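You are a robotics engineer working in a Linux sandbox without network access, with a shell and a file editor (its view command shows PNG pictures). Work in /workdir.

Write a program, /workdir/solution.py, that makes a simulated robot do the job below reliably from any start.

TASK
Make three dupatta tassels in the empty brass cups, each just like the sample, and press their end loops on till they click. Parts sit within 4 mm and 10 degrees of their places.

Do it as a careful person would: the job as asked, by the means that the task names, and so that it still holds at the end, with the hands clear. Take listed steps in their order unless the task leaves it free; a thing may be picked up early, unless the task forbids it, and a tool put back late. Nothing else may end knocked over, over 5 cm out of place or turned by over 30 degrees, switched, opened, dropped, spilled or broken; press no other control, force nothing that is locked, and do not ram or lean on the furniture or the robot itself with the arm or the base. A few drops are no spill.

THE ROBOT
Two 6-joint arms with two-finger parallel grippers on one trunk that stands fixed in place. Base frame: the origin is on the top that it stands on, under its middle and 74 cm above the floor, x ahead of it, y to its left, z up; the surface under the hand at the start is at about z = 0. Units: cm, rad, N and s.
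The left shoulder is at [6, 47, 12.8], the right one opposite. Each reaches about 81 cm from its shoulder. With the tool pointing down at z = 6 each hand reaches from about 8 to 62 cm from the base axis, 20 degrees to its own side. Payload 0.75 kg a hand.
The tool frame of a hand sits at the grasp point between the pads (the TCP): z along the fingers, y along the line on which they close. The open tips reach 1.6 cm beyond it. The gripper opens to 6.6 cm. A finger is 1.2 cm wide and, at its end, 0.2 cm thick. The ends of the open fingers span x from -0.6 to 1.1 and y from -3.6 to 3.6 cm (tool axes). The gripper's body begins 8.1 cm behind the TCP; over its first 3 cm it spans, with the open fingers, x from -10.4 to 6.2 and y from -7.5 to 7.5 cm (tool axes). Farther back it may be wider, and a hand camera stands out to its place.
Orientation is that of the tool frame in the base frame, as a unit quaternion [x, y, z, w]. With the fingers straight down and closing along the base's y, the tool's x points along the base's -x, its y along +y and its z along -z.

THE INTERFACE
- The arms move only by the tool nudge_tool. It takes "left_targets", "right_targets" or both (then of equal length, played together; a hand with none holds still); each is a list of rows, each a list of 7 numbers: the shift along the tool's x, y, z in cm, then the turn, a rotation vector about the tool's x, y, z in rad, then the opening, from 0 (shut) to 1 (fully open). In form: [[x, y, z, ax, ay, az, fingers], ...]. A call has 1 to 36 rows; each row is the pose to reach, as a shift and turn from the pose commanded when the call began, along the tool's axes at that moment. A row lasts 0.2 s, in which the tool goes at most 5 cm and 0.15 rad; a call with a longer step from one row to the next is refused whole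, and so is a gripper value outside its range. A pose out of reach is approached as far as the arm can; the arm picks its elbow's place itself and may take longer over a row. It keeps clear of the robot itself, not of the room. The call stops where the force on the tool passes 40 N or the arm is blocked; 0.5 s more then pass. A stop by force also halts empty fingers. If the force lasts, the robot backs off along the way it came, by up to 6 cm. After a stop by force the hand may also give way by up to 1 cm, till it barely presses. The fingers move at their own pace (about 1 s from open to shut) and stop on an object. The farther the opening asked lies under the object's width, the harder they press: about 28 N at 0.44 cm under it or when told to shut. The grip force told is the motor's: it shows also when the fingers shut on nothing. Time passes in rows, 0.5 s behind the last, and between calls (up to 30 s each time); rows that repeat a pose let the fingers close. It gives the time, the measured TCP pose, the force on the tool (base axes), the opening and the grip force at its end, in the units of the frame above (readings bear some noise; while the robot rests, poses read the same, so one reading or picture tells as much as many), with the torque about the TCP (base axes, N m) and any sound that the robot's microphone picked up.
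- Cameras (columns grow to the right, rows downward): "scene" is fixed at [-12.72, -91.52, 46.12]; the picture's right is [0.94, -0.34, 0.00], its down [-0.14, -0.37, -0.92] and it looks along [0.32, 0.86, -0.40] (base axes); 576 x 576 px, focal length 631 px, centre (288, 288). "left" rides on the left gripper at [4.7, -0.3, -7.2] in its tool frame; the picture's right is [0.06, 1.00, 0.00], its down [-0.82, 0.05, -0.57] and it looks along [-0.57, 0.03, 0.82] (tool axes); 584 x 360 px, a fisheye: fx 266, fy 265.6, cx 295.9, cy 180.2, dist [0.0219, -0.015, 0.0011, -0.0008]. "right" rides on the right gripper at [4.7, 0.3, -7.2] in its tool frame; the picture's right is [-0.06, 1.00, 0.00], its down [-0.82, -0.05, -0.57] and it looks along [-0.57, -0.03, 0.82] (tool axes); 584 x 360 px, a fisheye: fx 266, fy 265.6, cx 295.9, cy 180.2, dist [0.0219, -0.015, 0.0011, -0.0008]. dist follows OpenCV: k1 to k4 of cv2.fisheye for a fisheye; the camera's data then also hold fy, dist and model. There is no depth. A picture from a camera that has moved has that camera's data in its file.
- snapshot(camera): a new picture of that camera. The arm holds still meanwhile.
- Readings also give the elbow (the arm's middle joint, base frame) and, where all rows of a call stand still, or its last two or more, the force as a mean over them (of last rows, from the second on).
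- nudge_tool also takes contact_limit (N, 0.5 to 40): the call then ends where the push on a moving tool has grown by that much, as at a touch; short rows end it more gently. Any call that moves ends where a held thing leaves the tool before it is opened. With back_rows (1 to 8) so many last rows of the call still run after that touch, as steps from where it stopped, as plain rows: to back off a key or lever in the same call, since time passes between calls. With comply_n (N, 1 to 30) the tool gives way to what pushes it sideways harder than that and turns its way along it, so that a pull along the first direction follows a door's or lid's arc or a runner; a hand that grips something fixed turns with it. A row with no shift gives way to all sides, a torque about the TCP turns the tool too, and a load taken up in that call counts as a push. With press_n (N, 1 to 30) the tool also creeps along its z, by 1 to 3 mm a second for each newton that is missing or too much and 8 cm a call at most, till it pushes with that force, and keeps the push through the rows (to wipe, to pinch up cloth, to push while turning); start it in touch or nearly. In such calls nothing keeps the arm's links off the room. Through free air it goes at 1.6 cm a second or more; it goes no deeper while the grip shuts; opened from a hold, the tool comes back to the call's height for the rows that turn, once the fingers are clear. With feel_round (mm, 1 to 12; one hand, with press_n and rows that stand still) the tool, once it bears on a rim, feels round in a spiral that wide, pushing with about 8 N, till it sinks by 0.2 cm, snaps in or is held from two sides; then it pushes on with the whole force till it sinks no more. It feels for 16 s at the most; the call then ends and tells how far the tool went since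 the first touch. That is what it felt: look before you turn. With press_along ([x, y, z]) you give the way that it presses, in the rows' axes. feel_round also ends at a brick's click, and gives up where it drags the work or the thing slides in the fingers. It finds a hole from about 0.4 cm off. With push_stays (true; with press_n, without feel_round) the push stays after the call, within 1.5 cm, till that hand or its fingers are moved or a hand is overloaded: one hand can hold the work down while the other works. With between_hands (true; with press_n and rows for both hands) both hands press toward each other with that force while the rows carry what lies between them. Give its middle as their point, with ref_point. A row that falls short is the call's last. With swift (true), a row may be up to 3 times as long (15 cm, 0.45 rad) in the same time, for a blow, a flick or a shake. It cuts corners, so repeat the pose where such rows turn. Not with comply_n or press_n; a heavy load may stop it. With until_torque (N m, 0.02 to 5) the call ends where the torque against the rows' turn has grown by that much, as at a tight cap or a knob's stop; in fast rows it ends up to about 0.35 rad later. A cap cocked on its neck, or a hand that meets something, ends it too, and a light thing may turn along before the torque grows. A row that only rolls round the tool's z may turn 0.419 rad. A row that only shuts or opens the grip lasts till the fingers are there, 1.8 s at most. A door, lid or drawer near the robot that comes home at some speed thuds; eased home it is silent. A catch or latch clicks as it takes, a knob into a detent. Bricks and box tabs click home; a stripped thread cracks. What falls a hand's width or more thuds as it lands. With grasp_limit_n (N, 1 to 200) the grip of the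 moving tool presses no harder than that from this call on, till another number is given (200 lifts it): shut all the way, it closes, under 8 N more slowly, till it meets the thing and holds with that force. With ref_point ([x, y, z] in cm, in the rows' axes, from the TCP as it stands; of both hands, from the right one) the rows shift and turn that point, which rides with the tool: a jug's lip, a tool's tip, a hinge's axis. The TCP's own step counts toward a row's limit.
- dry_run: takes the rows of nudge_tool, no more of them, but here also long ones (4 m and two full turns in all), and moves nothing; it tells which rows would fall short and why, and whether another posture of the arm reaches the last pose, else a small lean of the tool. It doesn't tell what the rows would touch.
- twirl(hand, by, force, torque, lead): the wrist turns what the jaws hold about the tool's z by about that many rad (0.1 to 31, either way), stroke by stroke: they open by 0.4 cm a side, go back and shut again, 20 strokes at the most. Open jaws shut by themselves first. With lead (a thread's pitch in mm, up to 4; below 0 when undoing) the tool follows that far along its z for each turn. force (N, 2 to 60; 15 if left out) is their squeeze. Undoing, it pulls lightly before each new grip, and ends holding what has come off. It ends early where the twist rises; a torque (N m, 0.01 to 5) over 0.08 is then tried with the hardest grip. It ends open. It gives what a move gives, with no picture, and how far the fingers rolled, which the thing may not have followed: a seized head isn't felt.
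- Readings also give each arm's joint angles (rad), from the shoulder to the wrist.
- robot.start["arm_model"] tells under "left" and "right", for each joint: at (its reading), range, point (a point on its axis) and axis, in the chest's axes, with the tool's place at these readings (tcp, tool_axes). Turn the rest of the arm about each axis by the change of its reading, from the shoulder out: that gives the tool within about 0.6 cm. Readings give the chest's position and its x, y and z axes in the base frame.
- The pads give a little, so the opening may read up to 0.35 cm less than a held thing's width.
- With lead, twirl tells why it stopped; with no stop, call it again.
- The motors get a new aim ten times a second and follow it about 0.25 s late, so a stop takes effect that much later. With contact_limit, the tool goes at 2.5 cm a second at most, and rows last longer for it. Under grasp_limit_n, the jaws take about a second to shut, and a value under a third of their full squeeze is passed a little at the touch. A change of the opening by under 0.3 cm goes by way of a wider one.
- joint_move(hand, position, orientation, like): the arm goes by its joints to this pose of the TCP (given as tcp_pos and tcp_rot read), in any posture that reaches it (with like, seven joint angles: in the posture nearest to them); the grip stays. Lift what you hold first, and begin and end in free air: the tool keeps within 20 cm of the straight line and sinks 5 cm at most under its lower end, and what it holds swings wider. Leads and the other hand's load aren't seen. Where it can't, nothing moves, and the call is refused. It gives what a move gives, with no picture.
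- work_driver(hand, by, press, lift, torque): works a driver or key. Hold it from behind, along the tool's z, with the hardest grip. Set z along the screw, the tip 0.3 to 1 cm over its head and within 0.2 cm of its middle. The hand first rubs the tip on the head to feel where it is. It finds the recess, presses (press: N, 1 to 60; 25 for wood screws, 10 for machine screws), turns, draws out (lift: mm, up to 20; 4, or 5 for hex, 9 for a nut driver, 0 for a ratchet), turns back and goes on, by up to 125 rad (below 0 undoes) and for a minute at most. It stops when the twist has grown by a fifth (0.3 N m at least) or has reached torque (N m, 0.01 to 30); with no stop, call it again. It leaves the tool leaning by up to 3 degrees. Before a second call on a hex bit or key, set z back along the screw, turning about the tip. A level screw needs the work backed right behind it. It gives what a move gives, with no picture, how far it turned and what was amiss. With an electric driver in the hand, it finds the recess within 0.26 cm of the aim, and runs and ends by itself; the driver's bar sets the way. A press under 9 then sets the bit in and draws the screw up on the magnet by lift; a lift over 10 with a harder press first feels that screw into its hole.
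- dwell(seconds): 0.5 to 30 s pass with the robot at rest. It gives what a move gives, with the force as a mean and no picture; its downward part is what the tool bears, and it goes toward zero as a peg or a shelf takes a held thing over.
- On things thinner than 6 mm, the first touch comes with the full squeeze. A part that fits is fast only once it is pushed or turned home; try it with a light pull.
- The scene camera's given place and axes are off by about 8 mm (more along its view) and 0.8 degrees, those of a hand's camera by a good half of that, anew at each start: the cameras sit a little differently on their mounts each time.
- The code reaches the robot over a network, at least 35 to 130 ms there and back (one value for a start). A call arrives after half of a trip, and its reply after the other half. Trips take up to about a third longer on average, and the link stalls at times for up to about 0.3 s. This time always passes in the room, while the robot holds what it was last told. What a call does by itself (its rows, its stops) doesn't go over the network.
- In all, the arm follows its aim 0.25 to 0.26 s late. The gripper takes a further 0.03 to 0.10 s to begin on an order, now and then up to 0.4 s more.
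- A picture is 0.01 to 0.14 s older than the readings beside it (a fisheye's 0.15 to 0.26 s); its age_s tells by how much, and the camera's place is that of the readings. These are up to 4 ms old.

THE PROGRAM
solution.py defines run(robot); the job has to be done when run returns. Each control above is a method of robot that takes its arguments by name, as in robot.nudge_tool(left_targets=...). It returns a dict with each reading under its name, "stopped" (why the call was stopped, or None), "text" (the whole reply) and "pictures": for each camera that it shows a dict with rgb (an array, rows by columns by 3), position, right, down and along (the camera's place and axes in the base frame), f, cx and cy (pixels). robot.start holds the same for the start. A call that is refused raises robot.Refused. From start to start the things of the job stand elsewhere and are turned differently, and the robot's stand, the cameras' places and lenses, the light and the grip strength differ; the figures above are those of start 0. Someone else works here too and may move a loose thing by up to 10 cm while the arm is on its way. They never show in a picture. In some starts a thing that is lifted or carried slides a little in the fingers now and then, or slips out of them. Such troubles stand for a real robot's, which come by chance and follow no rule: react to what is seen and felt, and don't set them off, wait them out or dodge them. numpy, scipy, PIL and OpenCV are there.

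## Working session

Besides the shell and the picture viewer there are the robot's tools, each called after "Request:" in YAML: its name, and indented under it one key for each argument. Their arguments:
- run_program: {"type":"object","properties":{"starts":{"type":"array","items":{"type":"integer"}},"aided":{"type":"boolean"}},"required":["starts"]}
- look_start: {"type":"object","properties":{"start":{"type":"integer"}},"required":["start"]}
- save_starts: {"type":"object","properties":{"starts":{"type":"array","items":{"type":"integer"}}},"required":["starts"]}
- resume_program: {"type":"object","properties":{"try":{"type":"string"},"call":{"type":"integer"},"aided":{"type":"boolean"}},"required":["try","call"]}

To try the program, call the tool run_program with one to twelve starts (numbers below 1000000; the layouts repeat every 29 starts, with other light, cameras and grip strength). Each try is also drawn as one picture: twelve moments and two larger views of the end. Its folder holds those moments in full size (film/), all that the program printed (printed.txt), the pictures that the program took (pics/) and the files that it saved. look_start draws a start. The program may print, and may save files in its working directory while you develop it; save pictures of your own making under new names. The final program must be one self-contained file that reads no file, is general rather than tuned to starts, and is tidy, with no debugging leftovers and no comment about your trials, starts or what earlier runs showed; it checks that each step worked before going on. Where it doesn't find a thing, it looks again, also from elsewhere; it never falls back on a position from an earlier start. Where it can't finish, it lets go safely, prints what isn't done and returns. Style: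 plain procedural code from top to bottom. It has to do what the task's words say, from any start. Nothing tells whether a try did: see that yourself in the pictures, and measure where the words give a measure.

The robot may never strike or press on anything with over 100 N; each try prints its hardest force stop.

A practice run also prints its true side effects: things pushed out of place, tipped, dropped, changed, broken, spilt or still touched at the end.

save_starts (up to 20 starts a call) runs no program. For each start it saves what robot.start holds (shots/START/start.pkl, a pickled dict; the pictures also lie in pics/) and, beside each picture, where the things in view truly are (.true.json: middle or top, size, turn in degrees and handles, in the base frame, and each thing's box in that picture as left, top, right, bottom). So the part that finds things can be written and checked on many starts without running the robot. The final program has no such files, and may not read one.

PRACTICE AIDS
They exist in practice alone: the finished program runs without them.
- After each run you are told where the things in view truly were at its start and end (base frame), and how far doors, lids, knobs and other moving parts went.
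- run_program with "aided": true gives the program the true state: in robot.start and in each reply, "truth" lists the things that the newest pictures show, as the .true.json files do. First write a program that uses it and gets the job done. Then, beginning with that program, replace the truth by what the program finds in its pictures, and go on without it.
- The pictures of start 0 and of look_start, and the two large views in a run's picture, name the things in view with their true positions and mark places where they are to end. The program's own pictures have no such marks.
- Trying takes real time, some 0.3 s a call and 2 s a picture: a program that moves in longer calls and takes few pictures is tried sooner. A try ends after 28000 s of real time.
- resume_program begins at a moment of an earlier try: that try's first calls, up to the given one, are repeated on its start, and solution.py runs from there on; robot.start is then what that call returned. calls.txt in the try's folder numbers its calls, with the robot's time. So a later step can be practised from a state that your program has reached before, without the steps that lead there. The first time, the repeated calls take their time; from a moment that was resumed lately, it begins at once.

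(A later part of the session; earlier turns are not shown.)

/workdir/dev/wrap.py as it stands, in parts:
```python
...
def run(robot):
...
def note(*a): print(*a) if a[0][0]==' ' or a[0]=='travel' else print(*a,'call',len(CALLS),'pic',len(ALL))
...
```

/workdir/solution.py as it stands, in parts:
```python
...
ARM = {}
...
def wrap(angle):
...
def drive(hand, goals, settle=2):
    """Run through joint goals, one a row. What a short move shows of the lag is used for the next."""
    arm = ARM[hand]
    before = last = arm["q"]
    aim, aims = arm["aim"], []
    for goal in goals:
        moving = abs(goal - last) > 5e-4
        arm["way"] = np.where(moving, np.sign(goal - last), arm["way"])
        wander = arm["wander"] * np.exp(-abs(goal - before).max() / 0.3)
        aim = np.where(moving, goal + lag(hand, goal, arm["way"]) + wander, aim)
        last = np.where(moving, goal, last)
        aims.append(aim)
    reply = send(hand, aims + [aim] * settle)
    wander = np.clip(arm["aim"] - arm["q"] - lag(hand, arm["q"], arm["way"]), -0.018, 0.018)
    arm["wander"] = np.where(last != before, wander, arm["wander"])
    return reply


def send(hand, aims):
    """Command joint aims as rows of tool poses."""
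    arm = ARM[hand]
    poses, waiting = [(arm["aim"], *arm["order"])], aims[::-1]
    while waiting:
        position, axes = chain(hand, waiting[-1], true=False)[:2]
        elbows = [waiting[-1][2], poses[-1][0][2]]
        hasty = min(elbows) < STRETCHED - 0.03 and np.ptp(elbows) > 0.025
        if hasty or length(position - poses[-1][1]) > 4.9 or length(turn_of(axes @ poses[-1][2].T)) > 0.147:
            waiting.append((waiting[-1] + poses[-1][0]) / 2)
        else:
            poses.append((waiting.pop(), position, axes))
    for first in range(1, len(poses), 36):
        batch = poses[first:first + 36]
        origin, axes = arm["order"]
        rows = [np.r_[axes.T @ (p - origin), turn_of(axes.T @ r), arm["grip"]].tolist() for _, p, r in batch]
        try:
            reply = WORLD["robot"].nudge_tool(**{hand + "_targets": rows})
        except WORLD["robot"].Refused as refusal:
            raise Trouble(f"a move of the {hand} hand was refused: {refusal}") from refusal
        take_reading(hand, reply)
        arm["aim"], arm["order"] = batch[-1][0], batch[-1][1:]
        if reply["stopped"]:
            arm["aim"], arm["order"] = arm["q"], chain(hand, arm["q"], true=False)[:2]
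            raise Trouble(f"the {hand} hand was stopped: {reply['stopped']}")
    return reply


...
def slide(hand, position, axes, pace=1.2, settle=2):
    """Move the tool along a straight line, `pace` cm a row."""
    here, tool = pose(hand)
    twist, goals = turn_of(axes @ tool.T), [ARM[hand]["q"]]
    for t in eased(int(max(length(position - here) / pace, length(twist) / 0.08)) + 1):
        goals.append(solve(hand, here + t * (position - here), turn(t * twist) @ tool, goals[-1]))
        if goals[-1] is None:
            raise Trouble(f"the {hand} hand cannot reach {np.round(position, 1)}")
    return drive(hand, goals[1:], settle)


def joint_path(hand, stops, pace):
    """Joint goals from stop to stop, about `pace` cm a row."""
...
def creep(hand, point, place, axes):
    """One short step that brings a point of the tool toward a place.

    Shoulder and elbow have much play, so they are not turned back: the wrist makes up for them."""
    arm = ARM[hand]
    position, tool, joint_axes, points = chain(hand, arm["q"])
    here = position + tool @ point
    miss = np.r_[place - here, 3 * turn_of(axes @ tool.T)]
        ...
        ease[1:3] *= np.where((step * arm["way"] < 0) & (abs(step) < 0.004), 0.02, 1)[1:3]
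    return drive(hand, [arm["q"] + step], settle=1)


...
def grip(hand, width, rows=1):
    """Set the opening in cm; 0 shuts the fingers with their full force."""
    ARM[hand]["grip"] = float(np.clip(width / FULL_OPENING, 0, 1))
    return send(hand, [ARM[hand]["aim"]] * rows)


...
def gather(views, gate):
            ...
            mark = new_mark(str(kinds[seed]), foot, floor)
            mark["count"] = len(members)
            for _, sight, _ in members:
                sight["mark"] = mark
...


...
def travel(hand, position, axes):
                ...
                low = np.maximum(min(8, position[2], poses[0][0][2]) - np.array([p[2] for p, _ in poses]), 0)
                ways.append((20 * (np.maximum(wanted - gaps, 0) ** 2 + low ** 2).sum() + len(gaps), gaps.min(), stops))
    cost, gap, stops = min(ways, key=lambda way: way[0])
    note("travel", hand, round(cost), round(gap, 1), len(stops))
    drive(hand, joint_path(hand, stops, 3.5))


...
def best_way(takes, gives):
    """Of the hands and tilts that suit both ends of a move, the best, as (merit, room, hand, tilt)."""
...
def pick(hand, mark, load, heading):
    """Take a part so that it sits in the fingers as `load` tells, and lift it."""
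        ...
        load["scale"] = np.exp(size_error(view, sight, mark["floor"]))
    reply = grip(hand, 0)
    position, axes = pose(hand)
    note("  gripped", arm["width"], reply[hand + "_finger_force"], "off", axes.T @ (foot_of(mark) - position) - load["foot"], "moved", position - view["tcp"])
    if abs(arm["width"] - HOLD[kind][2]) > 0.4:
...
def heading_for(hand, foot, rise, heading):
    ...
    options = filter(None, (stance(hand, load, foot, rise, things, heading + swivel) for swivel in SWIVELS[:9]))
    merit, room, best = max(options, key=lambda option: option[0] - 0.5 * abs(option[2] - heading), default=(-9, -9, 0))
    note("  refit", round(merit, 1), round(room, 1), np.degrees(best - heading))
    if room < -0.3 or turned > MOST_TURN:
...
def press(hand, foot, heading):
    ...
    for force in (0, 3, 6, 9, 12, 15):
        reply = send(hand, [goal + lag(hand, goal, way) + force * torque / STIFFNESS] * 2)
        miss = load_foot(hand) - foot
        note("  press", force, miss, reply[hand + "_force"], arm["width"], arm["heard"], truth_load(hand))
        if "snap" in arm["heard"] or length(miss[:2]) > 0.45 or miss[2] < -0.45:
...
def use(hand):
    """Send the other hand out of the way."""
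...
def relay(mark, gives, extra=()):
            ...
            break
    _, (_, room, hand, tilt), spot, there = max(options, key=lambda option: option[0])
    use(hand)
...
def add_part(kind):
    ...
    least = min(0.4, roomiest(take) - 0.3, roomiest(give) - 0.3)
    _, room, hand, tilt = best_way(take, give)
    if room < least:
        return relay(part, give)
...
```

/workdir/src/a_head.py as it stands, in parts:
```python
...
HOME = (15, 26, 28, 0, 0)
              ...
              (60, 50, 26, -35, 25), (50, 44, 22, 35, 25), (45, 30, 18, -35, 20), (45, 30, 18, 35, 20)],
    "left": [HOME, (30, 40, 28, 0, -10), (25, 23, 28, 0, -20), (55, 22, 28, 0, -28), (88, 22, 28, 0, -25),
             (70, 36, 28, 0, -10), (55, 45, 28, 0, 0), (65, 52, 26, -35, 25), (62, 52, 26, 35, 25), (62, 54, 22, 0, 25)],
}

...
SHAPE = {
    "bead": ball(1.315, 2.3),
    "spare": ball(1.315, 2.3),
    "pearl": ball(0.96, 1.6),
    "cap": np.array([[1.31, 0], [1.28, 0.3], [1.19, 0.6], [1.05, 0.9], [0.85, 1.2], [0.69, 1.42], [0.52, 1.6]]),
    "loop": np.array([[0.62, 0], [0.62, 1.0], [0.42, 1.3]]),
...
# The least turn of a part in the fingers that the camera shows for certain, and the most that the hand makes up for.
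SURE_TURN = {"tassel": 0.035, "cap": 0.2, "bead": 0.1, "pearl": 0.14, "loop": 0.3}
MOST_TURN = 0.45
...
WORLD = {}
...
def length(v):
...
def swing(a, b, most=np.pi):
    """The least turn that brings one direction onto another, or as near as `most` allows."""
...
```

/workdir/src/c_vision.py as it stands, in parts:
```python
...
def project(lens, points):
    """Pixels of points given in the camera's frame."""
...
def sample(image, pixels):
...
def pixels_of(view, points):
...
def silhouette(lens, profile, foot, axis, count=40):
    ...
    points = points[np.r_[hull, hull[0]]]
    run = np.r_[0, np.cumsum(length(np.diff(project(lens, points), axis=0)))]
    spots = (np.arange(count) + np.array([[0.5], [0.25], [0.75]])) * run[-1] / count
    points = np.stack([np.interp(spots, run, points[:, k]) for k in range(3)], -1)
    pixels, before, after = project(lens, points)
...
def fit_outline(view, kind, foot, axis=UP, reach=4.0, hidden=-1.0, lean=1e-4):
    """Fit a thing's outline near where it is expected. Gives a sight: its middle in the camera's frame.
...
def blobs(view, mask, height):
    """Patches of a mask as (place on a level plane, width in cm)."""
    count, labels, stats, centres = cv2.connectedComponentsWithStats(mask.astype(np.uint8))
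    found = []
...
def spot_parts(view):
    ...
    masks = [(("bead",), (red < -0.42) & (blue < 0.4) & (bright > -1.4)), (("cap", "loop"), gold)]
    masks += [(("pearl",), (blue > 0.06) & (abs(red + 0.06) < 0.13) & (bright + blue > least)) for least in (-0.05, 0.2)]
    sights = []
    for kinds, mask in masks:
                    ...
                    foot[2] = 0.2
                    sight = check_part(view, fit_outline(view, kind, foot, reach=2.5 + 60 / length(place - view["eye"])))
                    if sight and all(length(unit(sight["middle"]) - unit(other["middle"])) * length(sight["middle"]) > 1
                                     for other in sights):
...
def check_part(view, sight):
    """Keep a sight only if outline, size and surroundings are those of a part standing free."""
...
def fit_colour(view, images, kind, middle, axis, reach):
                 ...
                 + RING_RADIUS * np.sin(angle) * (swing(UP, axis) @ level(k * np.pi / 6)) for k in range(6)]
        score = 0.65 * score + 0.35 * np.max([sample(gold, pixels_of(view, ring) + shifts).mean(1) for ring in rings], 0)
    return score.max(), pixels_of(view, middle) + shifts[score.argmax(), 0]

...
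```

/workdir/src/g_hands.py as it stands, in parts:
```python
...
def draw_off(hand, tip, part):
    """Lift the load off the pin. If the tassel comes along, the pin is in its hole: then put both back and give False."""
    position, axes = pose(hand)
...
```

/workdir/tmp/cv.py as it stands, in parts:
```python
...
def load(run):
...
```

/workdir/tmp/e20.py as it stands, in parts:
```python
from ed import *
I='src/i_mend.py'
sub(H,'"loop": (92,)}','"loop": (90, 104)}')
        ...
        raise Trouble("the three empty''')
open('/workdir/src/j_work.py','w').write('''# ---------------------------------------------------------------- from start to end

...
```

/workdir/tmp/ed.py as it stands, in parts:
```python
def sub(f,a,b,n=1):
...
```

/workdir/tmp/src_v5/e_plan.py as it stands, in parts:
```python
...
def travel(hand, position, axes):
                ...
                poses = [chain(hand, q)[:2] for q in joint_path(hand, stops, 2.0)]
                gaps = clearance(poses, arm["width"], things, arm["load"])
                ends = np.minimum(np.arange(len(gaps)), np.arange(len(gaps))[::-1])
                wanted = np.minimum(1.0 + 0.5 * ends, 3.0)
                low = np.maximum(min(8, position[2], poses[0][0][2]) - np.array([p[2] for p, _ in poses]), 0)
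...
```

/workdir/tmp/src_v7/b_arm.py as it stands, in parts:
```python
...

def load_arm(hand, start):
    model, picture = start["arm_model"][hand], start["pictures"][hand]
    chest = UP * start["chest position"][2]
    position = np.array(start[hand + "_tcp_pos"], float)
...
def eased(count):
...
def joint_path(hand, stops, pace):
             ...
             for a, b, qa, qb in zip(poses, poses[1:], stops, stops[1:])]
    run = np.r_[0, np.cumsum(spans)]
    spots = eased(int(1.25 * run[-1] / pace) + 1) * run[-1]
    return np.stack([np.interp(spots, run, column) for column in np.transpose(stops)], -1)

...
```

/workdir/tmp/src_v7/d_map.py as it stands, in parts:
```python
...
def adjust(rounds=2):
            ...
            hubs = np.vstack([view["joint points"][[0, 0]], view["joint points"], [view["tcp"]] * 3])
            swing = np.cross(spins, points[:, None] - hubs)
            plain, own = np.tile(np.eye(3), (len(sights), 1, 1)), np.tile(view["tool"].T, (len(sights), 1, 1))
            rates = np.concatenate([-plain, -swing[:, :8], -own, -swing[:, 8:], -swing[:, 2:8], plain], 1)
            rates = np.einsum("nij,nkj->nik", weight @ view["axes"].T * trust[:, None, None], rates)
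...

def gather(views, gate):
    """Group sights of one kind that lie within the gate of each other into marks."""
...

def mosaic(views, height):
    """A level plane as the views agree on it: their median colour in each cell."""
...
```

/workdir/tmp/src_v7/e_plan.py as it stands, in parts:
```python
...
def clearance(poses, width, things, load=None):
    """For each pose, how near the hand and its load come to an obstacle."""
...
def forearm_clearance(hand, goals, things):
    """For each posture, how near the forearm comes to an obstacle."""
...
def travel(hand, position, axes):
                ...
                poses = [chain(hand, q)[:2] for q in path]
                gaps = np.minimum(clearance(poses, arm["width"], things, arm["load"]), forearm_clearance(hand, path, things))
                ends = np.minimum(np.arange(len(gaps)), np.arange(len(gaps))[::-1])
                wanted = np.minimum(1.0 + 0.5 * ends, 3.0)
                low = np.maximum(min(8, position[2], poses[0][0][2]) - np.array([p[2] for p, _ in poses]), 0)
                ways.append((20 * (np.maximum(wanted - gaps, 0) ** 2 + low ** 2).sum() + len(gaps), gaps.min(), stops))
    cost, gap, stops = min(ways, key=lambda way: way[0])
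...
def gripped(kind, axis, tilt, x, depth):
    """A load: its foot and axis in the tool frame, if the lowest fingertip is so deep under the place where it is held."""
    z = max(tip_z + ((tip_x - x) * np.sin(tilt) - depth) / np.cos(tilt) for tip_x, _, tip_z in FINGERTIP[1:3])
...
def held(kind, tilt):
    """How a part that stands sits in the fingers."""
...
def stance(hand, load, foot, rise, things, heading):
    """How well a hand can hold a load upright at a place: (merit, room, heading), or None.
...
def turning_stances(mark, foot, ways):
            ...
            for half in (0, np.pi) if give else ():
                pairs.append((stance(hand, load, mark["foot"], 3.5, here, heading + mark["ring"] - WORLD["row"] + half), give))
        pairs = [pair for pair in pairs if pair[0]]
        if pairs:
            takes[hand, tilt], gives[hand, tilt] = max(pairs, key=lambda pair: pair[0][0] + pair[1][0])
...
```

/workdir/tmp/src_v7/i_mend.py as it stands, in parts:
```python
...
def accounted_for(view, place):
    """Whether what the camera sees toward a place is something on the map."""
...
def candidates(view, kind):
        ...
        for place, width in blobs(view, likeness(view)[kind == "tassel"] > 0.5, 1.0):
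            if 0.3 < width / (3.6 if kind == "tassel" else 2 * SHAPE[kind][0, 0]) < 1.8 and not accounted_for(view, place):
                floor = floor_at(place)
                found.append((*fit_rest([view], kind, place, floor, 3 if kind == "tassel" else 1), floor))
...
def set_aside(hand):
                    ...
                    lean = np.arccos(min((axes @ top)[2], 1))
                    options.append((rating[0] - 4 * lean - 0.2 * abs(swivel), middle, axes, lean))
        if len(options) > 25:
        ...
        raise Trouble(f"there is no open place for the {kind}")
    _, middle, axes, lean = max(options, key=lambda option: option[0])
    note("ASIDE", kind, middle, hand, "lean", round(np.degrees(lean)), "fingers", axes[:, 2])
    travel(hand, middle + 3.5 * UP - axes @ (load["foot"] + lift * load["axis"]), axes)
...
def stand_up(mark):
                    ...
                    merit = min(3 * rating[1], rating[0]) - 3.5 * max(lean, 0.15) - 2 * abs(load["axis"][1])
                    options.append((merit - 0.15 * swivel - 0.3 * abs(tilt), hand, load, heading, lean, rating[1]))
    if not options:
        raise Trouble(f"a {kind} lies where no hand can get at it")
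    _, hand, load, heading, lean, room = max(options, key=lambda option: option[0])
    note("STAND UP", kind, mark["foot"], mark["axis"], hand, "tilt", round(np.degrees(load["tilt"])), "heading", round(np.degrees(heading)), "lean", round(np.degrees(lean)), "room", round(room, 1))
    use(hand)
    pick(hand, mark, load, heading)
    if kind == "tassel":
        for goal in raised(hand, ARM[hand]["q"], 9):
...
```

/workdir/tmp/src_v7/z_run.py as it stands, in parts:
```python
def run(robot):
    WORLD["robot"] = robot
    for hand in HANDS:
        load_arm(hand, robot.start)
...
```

```bash
cd /workdir/tmp; cat > x.py <<'E'
from ed import *
I,W='src/i_mend.py','src/j_work.py'
sub(H,'"cap": 0.2,','"cap": 0.22,')
sub(P,'+ len(gaps), gaps.min(), stops))','+ len(gaps), stops))')
sub(P,'''    cost, gap, stops = min(ways, key=lambda way: way[0])
    note("travel", hand, round(cost), round(gap, 1), len(stops))
    drive(hand, joint_path(hand, stops, 3.5))''','''    note("travel", hand, round(min(way[0] for way in ways)))
    drive(hand, joint_path(hand, min(ways, key=lambda way: way[0])[1], 3.5))''')
sub(M,'''            mark["count"] = len(members)
''','')
sub(G,'    reply = grip(hand, 0)','    grip(hand, 0)')
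sub(G,'reply[hand + "_finger_force"], ','')
sub(G,'    merit, room, best = max(options','    _, room, best = max(options')
sub(G,'round(merit, 1), ','')
sub(G,'        reply = send(hand, [goal','        send(hand, [goal')
sub(G,'reply[hand + "_force"], ','')
sub(J,'_, (_, room, hand, tilt), spot, there = max','_, (_, _, hand, tilt), spot, there = max')
sub(J,', "room", round(room, 1))\n    pick(hand, mark',')\n    pick(hand, mark')
sub(J,'''        _, room, hand, tilt = best_way(take, give)
    use(hand)''','''        _, _, hand, tilt = best_way(take, give)
    use(hand)''')
sub(I,'middle, axes, lean))','middle, axes))')
sub(I,'_, middle, axes, lean = max','_, middle, axes = max')
sub(I,'"lean", round(np.degrees(lean)), "fingers"','"up", axes @ load["axis"], "fingers"')
sub(I,'hand, load, heading, lean, rating[1]))','hand, load, heading))')
sub(I,'_, hand, load, heading, lean, room = max','_, hand, load, heading = max')
sub(I,', "lean", round(np.degrees(lean)), "room", round(room, 1))',')')
sub(B,'    reply = send(hand, aims + [aim] * settle)','    send(hand, aims + [aim] * settle)')
sub(B,'''arm["wander"])
    return reply
''','''arm["wander"])
''')
sub(B,'''{reply['stopped']}")
    return reply
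''','''{reply['stopped']}")
''')
sub(B,'    return drive(hand, goals[1:], settle)','    drive(hand, goals[1:], settle)')
sub(B,'    return drive(hand, [arm["q"] + step], settle=1)','    drive(hand, [arm["q"] + step], settle=1)')
sub(B,'    return send(hand, [ARM[hand]["aim"]] * rows)','    send(hand, [ARM[hand]["aim"]] * rows)')
E
python3 x.py; cd ..; cat > dev/strip.py <<'E'
import glob,re
lines=''.join(open(f).read() for f in sorted(glob.glob('/workdir/src/[a-z]_*.py'))).split('\n')
keep=[l for l in lines if not re.match(r'\s*(note\(|truth_grasp\(|checkpoint\(\)|if .*: note\()',l)]
open('/workdir/solution.py','w').write('\n'.join(keep).rstrip('\n')+'\n')
E
cat > build.sh <<'E'
#!/bin/bash
# build.sh [dev main]: with a dev main the program logs; without it is the final file
cd /workdir
if [ -z "$1" ]; then python3 dev/strip.py; else cat src/[a-y]_*.py dev/wrap.py $1 > solution.py; fi
python3 -c "import ast;ast.parse(open('solution.py').read())" && wc -l solution.py
E
cat > dev/lint.py <<'E'
import ast,builtins,re
src=open('/workdir/solution.py').read();tree=ast.parse(src)
top=set(dir(builtins))
for n in tree.body:
    if isinstance(n,(ast.FunctionDef,ast.ClassDef)): top.add(n.name)
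    elif isinstance(n,(ast.Import,ast.ImportFrom)): top|={a.asname or a.name for a in n.names}
    elif isinstance(n,ast.Assign): top|={x.id for t in n.targets for x in ast.walk(t) if isinstance(x,ast.Name)}
used={x.id for x in ast.walk(tree) if isinstance(x,ast.Name) and isinstance(x.ctx,ast.Load)}
print('unused top:',sorted(top-set(dir(builtins))-used))
for f in tree.body:
    if not isinstance(f,ast.FunctionDef): continue
    st={x.id for x in ast.walk(f) if isinstance(x,ast.Name) and isinstance(x.ctx,ast.Store)}|{a.arg for x in ast.walk(f) if isinstance(x,ast.arguments) for a in x.args}|{h.name for h in ast.walk(f) if isinstance(h,ast.ExceptHandler) and h.name}
    ld={x.id for x in ast.walk(f) if isinstance(x,ast.Name) and isinstance(x.ctx,ast.Load)}
    if ld-st-top: print(f.name,'undefined',ld-st-top)
    if st-ld-{'_'}: print(f.name,'unused',st-ld-{'_'})
    if st&(top-set(dir(builtins))): print(f.name,'shadows',st&(top-set(dir(builtins))))
    if not ast.get_docstring(f) and f.end_lineno-f.lineno>4: print(f.name,'no doc')
for i,l in enumerate(src.split('\n'),1):
    if len(l)>120: print(i,len(l),l.strip()[:60])
print([w for w in('note(','truth','checkpoint','pickle','open(') if w in src])
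E
./build.sh; python3 dev/lint.py; grep -n 'rows=\|grip(hand' solution.py
```

```text
2175 solution.py
unused top: []
axes_of undefined {'columns'}
load_arm no doc
joint_path shadows {'run'}
silhouette shadows {'run'}
blobs unused {'labels'}
adjust shadows {'swing'}
gather shadows {'loose'}
travel shadows {'wanted'}
run no doc
68 121 (70, 36, 28, 0, -10), (55, 45, 28, 0, 0), (65, 52, 26, -35, 
704 121 masks += [(("pearl",), (blue > 0.06) & (abs(red + 0.06) < 0.
713 121 sight = check_part(view, fit_outline(view, kind, foot, reach
855 121 score = 0.65 * score + 0.35 * np.max([sample(gold, pixels_of
1207 125 gaps = np.minimum(clearance(poses, arm["width"], things, arm
1216 123 """A load: its foot and axis in the tool frame, if the lowes
1322 127 pairs.append((stance(hand, load, mark["foot"], 3.5, here, he
1685 122 """Lift the load off the pin. If the tassel comes along, the
1938 123 if 0.3 < width / (3.6 if kind == "tassel" else 2 * SHAPE[kin
[]
384:def grip(hand, width, rows=1):
1498:    grip(hand, 0)
1501:        grip(hand, opening(kind))
1538:    grip(hand, opening(arm["load"]["kind"]))
2072:        grip(hand, max(arm["width"], 3.2))
```

```bash
cd /workdir/tmp; cat > x.py <<'E'
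from ed import *
I,W='src/i_mend.py','src/j_work.py'
sub(H,'''    "left": [HOME, (30, 40, 28, 0, -10), (25, 23, 28, 0, -20), (55, 22, 28, 0, -28), (88, 22, 28, 0, -25),
             (70, 36, 28, 0, -10), (55, 45, 28, 0, 0), (65, 52, 26, -35, 25), (62, 52, 26, 35, 25), (62, 54, 22, 0, 25)],''',
'''    "left": [HOME, (30, 40, 28, 0, -10), (25, 23, 28, 0, -20), (55, 22, 28, 0, -28), (88, 22, 28, 0, -25),
             (70, 36, 28, 0, -10), (55, 45, 28, 0, 0), (65, 52, 26, -35, 25), (62, 52, 26, 35, 25),
             (62, 54, 22, 0, 25)],''')
sub(B,'def load_arm(hand, start):\n','def load_arm(hand, start):\n    """Note an arm\'s model, its camera and its first reading."""\n')
sub(B,'def grip(hand, width, rows=1):','def grip(hand, width):')
sub(B,'[ARM[hand]["aim"]] * rows)','[ARM[hand]["aim"]])')
sub(B,'''    run = np.r_[0, np.cumsum(spans)]
    spots = eased(int(1.25 * run[-1] / pace) + 1) * run[-1]
    return np.stack([np.interp(spots, run, column)''','''    along = np.r_[0, np.cumsum(spans)]
    spots = eased(int(1.25 * along[-1] / pace) + 1) * along[-1]
    return np.stack([np.interp(spots, along, column)''')
sub(V,'''    run = np.r_[0, np.cumsum(length(np.diff(project(lens, points), axis=0)))]
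    spots = (np.arange(count) + np.array([[0.5], [0.25], [0.75]])) * run[-1] / count
    points = np.stack([np.interp(spots, run, points[:, k])''','''    along = np.r_[0, np.cumsum(length(np.diff(project(lens, points), axis=0)))]
    spots = (np.arange(count) + np.array([[0.5], [0.25], [0.75]])) * along[-1] / count
    points = np.stack([np.interp(spots, along, points[:, k])''')
sub(V,'count, labels, stats, centres','count, _, stats, centres')
sub(M,'''            swing = np.cross(spins''','''            sweep = np.cross(spins''')
sub(M,'[-plain, -swing[:, :8], -own, -swing[:, 8:], -swing[:, 2:8], plain]','[-plain, -sweep[:, :8], -own, -sweep[:, 8:], -sweep[:, 2:8], plain]')
import re
s=open('/workdir/'+M).read();a=s.index('def gather');b=s.index('def mosaic')
open('/workdir/'+M,'w').write(s[:a]+re.sub(r'\bloose\b','left',s[a:b])+s[b:])
sub(P,'''                gaps = np.minimum(clearance(poses, arm["width"], things, arm["load"]), forearm_clearance(hand, path, things))
''','''                gaps = clearance(poses, arm["width"], things, arm["load"])
                gaps = np.minimum(gaps, forearm_clearance(hand, path, things))
''')
sub(P,'wanted = np.minimum(1.0','margin = np.minimum(1.0')
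sub(P,'np.maximum(wanted - gaps, 0)','np.maximum(margin - gaps, 0)')
sub(V,'''    masks += [(("pearl",), (blue > 0.06) & (abs(red + 0.06) < 0.13) & (bright + blue > least)) for least in (-0.05, 0.2)]
''','''    white = (blue > 0.06) & (abs(red + 0.06) < 0.13)
    masks += [(("pearl",), white & (bright + blue > least)) for least in (-0.05, 0.2)]
''')
sub(V,'''                    sight = check_part(view, fit_outline(view, kind, foot, reach=2.5 + 60 / length(place - view["eye"])))
''','''                    reach = 2.5 + 60 / length(place - view["eye"])
                    sight = check_part(view, fit_outline(view, kind, foot, reach=reach))
''')
sub(V,'''        score = 0.65 * score + 0.35 * np.max([sample(gold, pixels_of(view, ring) + shifts).mean(1) for ring in rings], 0)
''','''        covers = [sample(gold, pixels_of(view, ring) + shifts).mean(1) for ring in rings]
        score = 0.65 * score + 0.35 * np.max(covers, 0)
''')
sub(P,'''    """A load: its foot and axis in the tool frame, if the lowest fingertip is so deep under the place where it is held."""''','''    """A load: its foot and axis in the tool frame, if the lowest fingertip is so deep under where it is held."""''')
sub(P,'''                pairs.append((stance(hand, load, mark["foot"], 3.5, here, heading + mark["ring"] - WORLD["row"] + half), give))
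''','''                take = stance(hand, load, mark["foot"], 3.5, here, heading + mark["ring"] - WORLD["row"] + half)
                pairs += [(take, give)] if take else []
''')
sub(P,'''        pairs = [pair for pair in pairs if pair[0]]
''','')
sub(G,'''"""Lift the load off the pin. If the tassel comes along, the pin is in its hole: then put both back and give False."""''','''"""Lift the load off the pin. If the tassel comes along, the pin is in its hole: put both back and give False."""''')
sub(I,'''            if 0.3 < width / (3.6 if kind == "tassel" else 2 * SHAPE[kind][0, 0]) < 1.8 and not accounted_for(view, place):
''','''            size = width / (3.6 if kind == "tassel" else 2 * SHAPE[kind][0, 0])
            if 0.3 < size < 1.8 and not accounted_for(view, place):
''')
sub(Z,'def run(robot):\n','def run(robot):\n    """Survey the table, build the three tassels, take the hands away and tell how far it got."""\n')
E
python3 x.py; cd ..; ./build.sh; python3 dev/lint.py; ./build.sh dev/m2.py
```

```text
2183 solution.py
unused top: ['run']
axes_of undefined {'columns'}
[]
2268 solution.py
```

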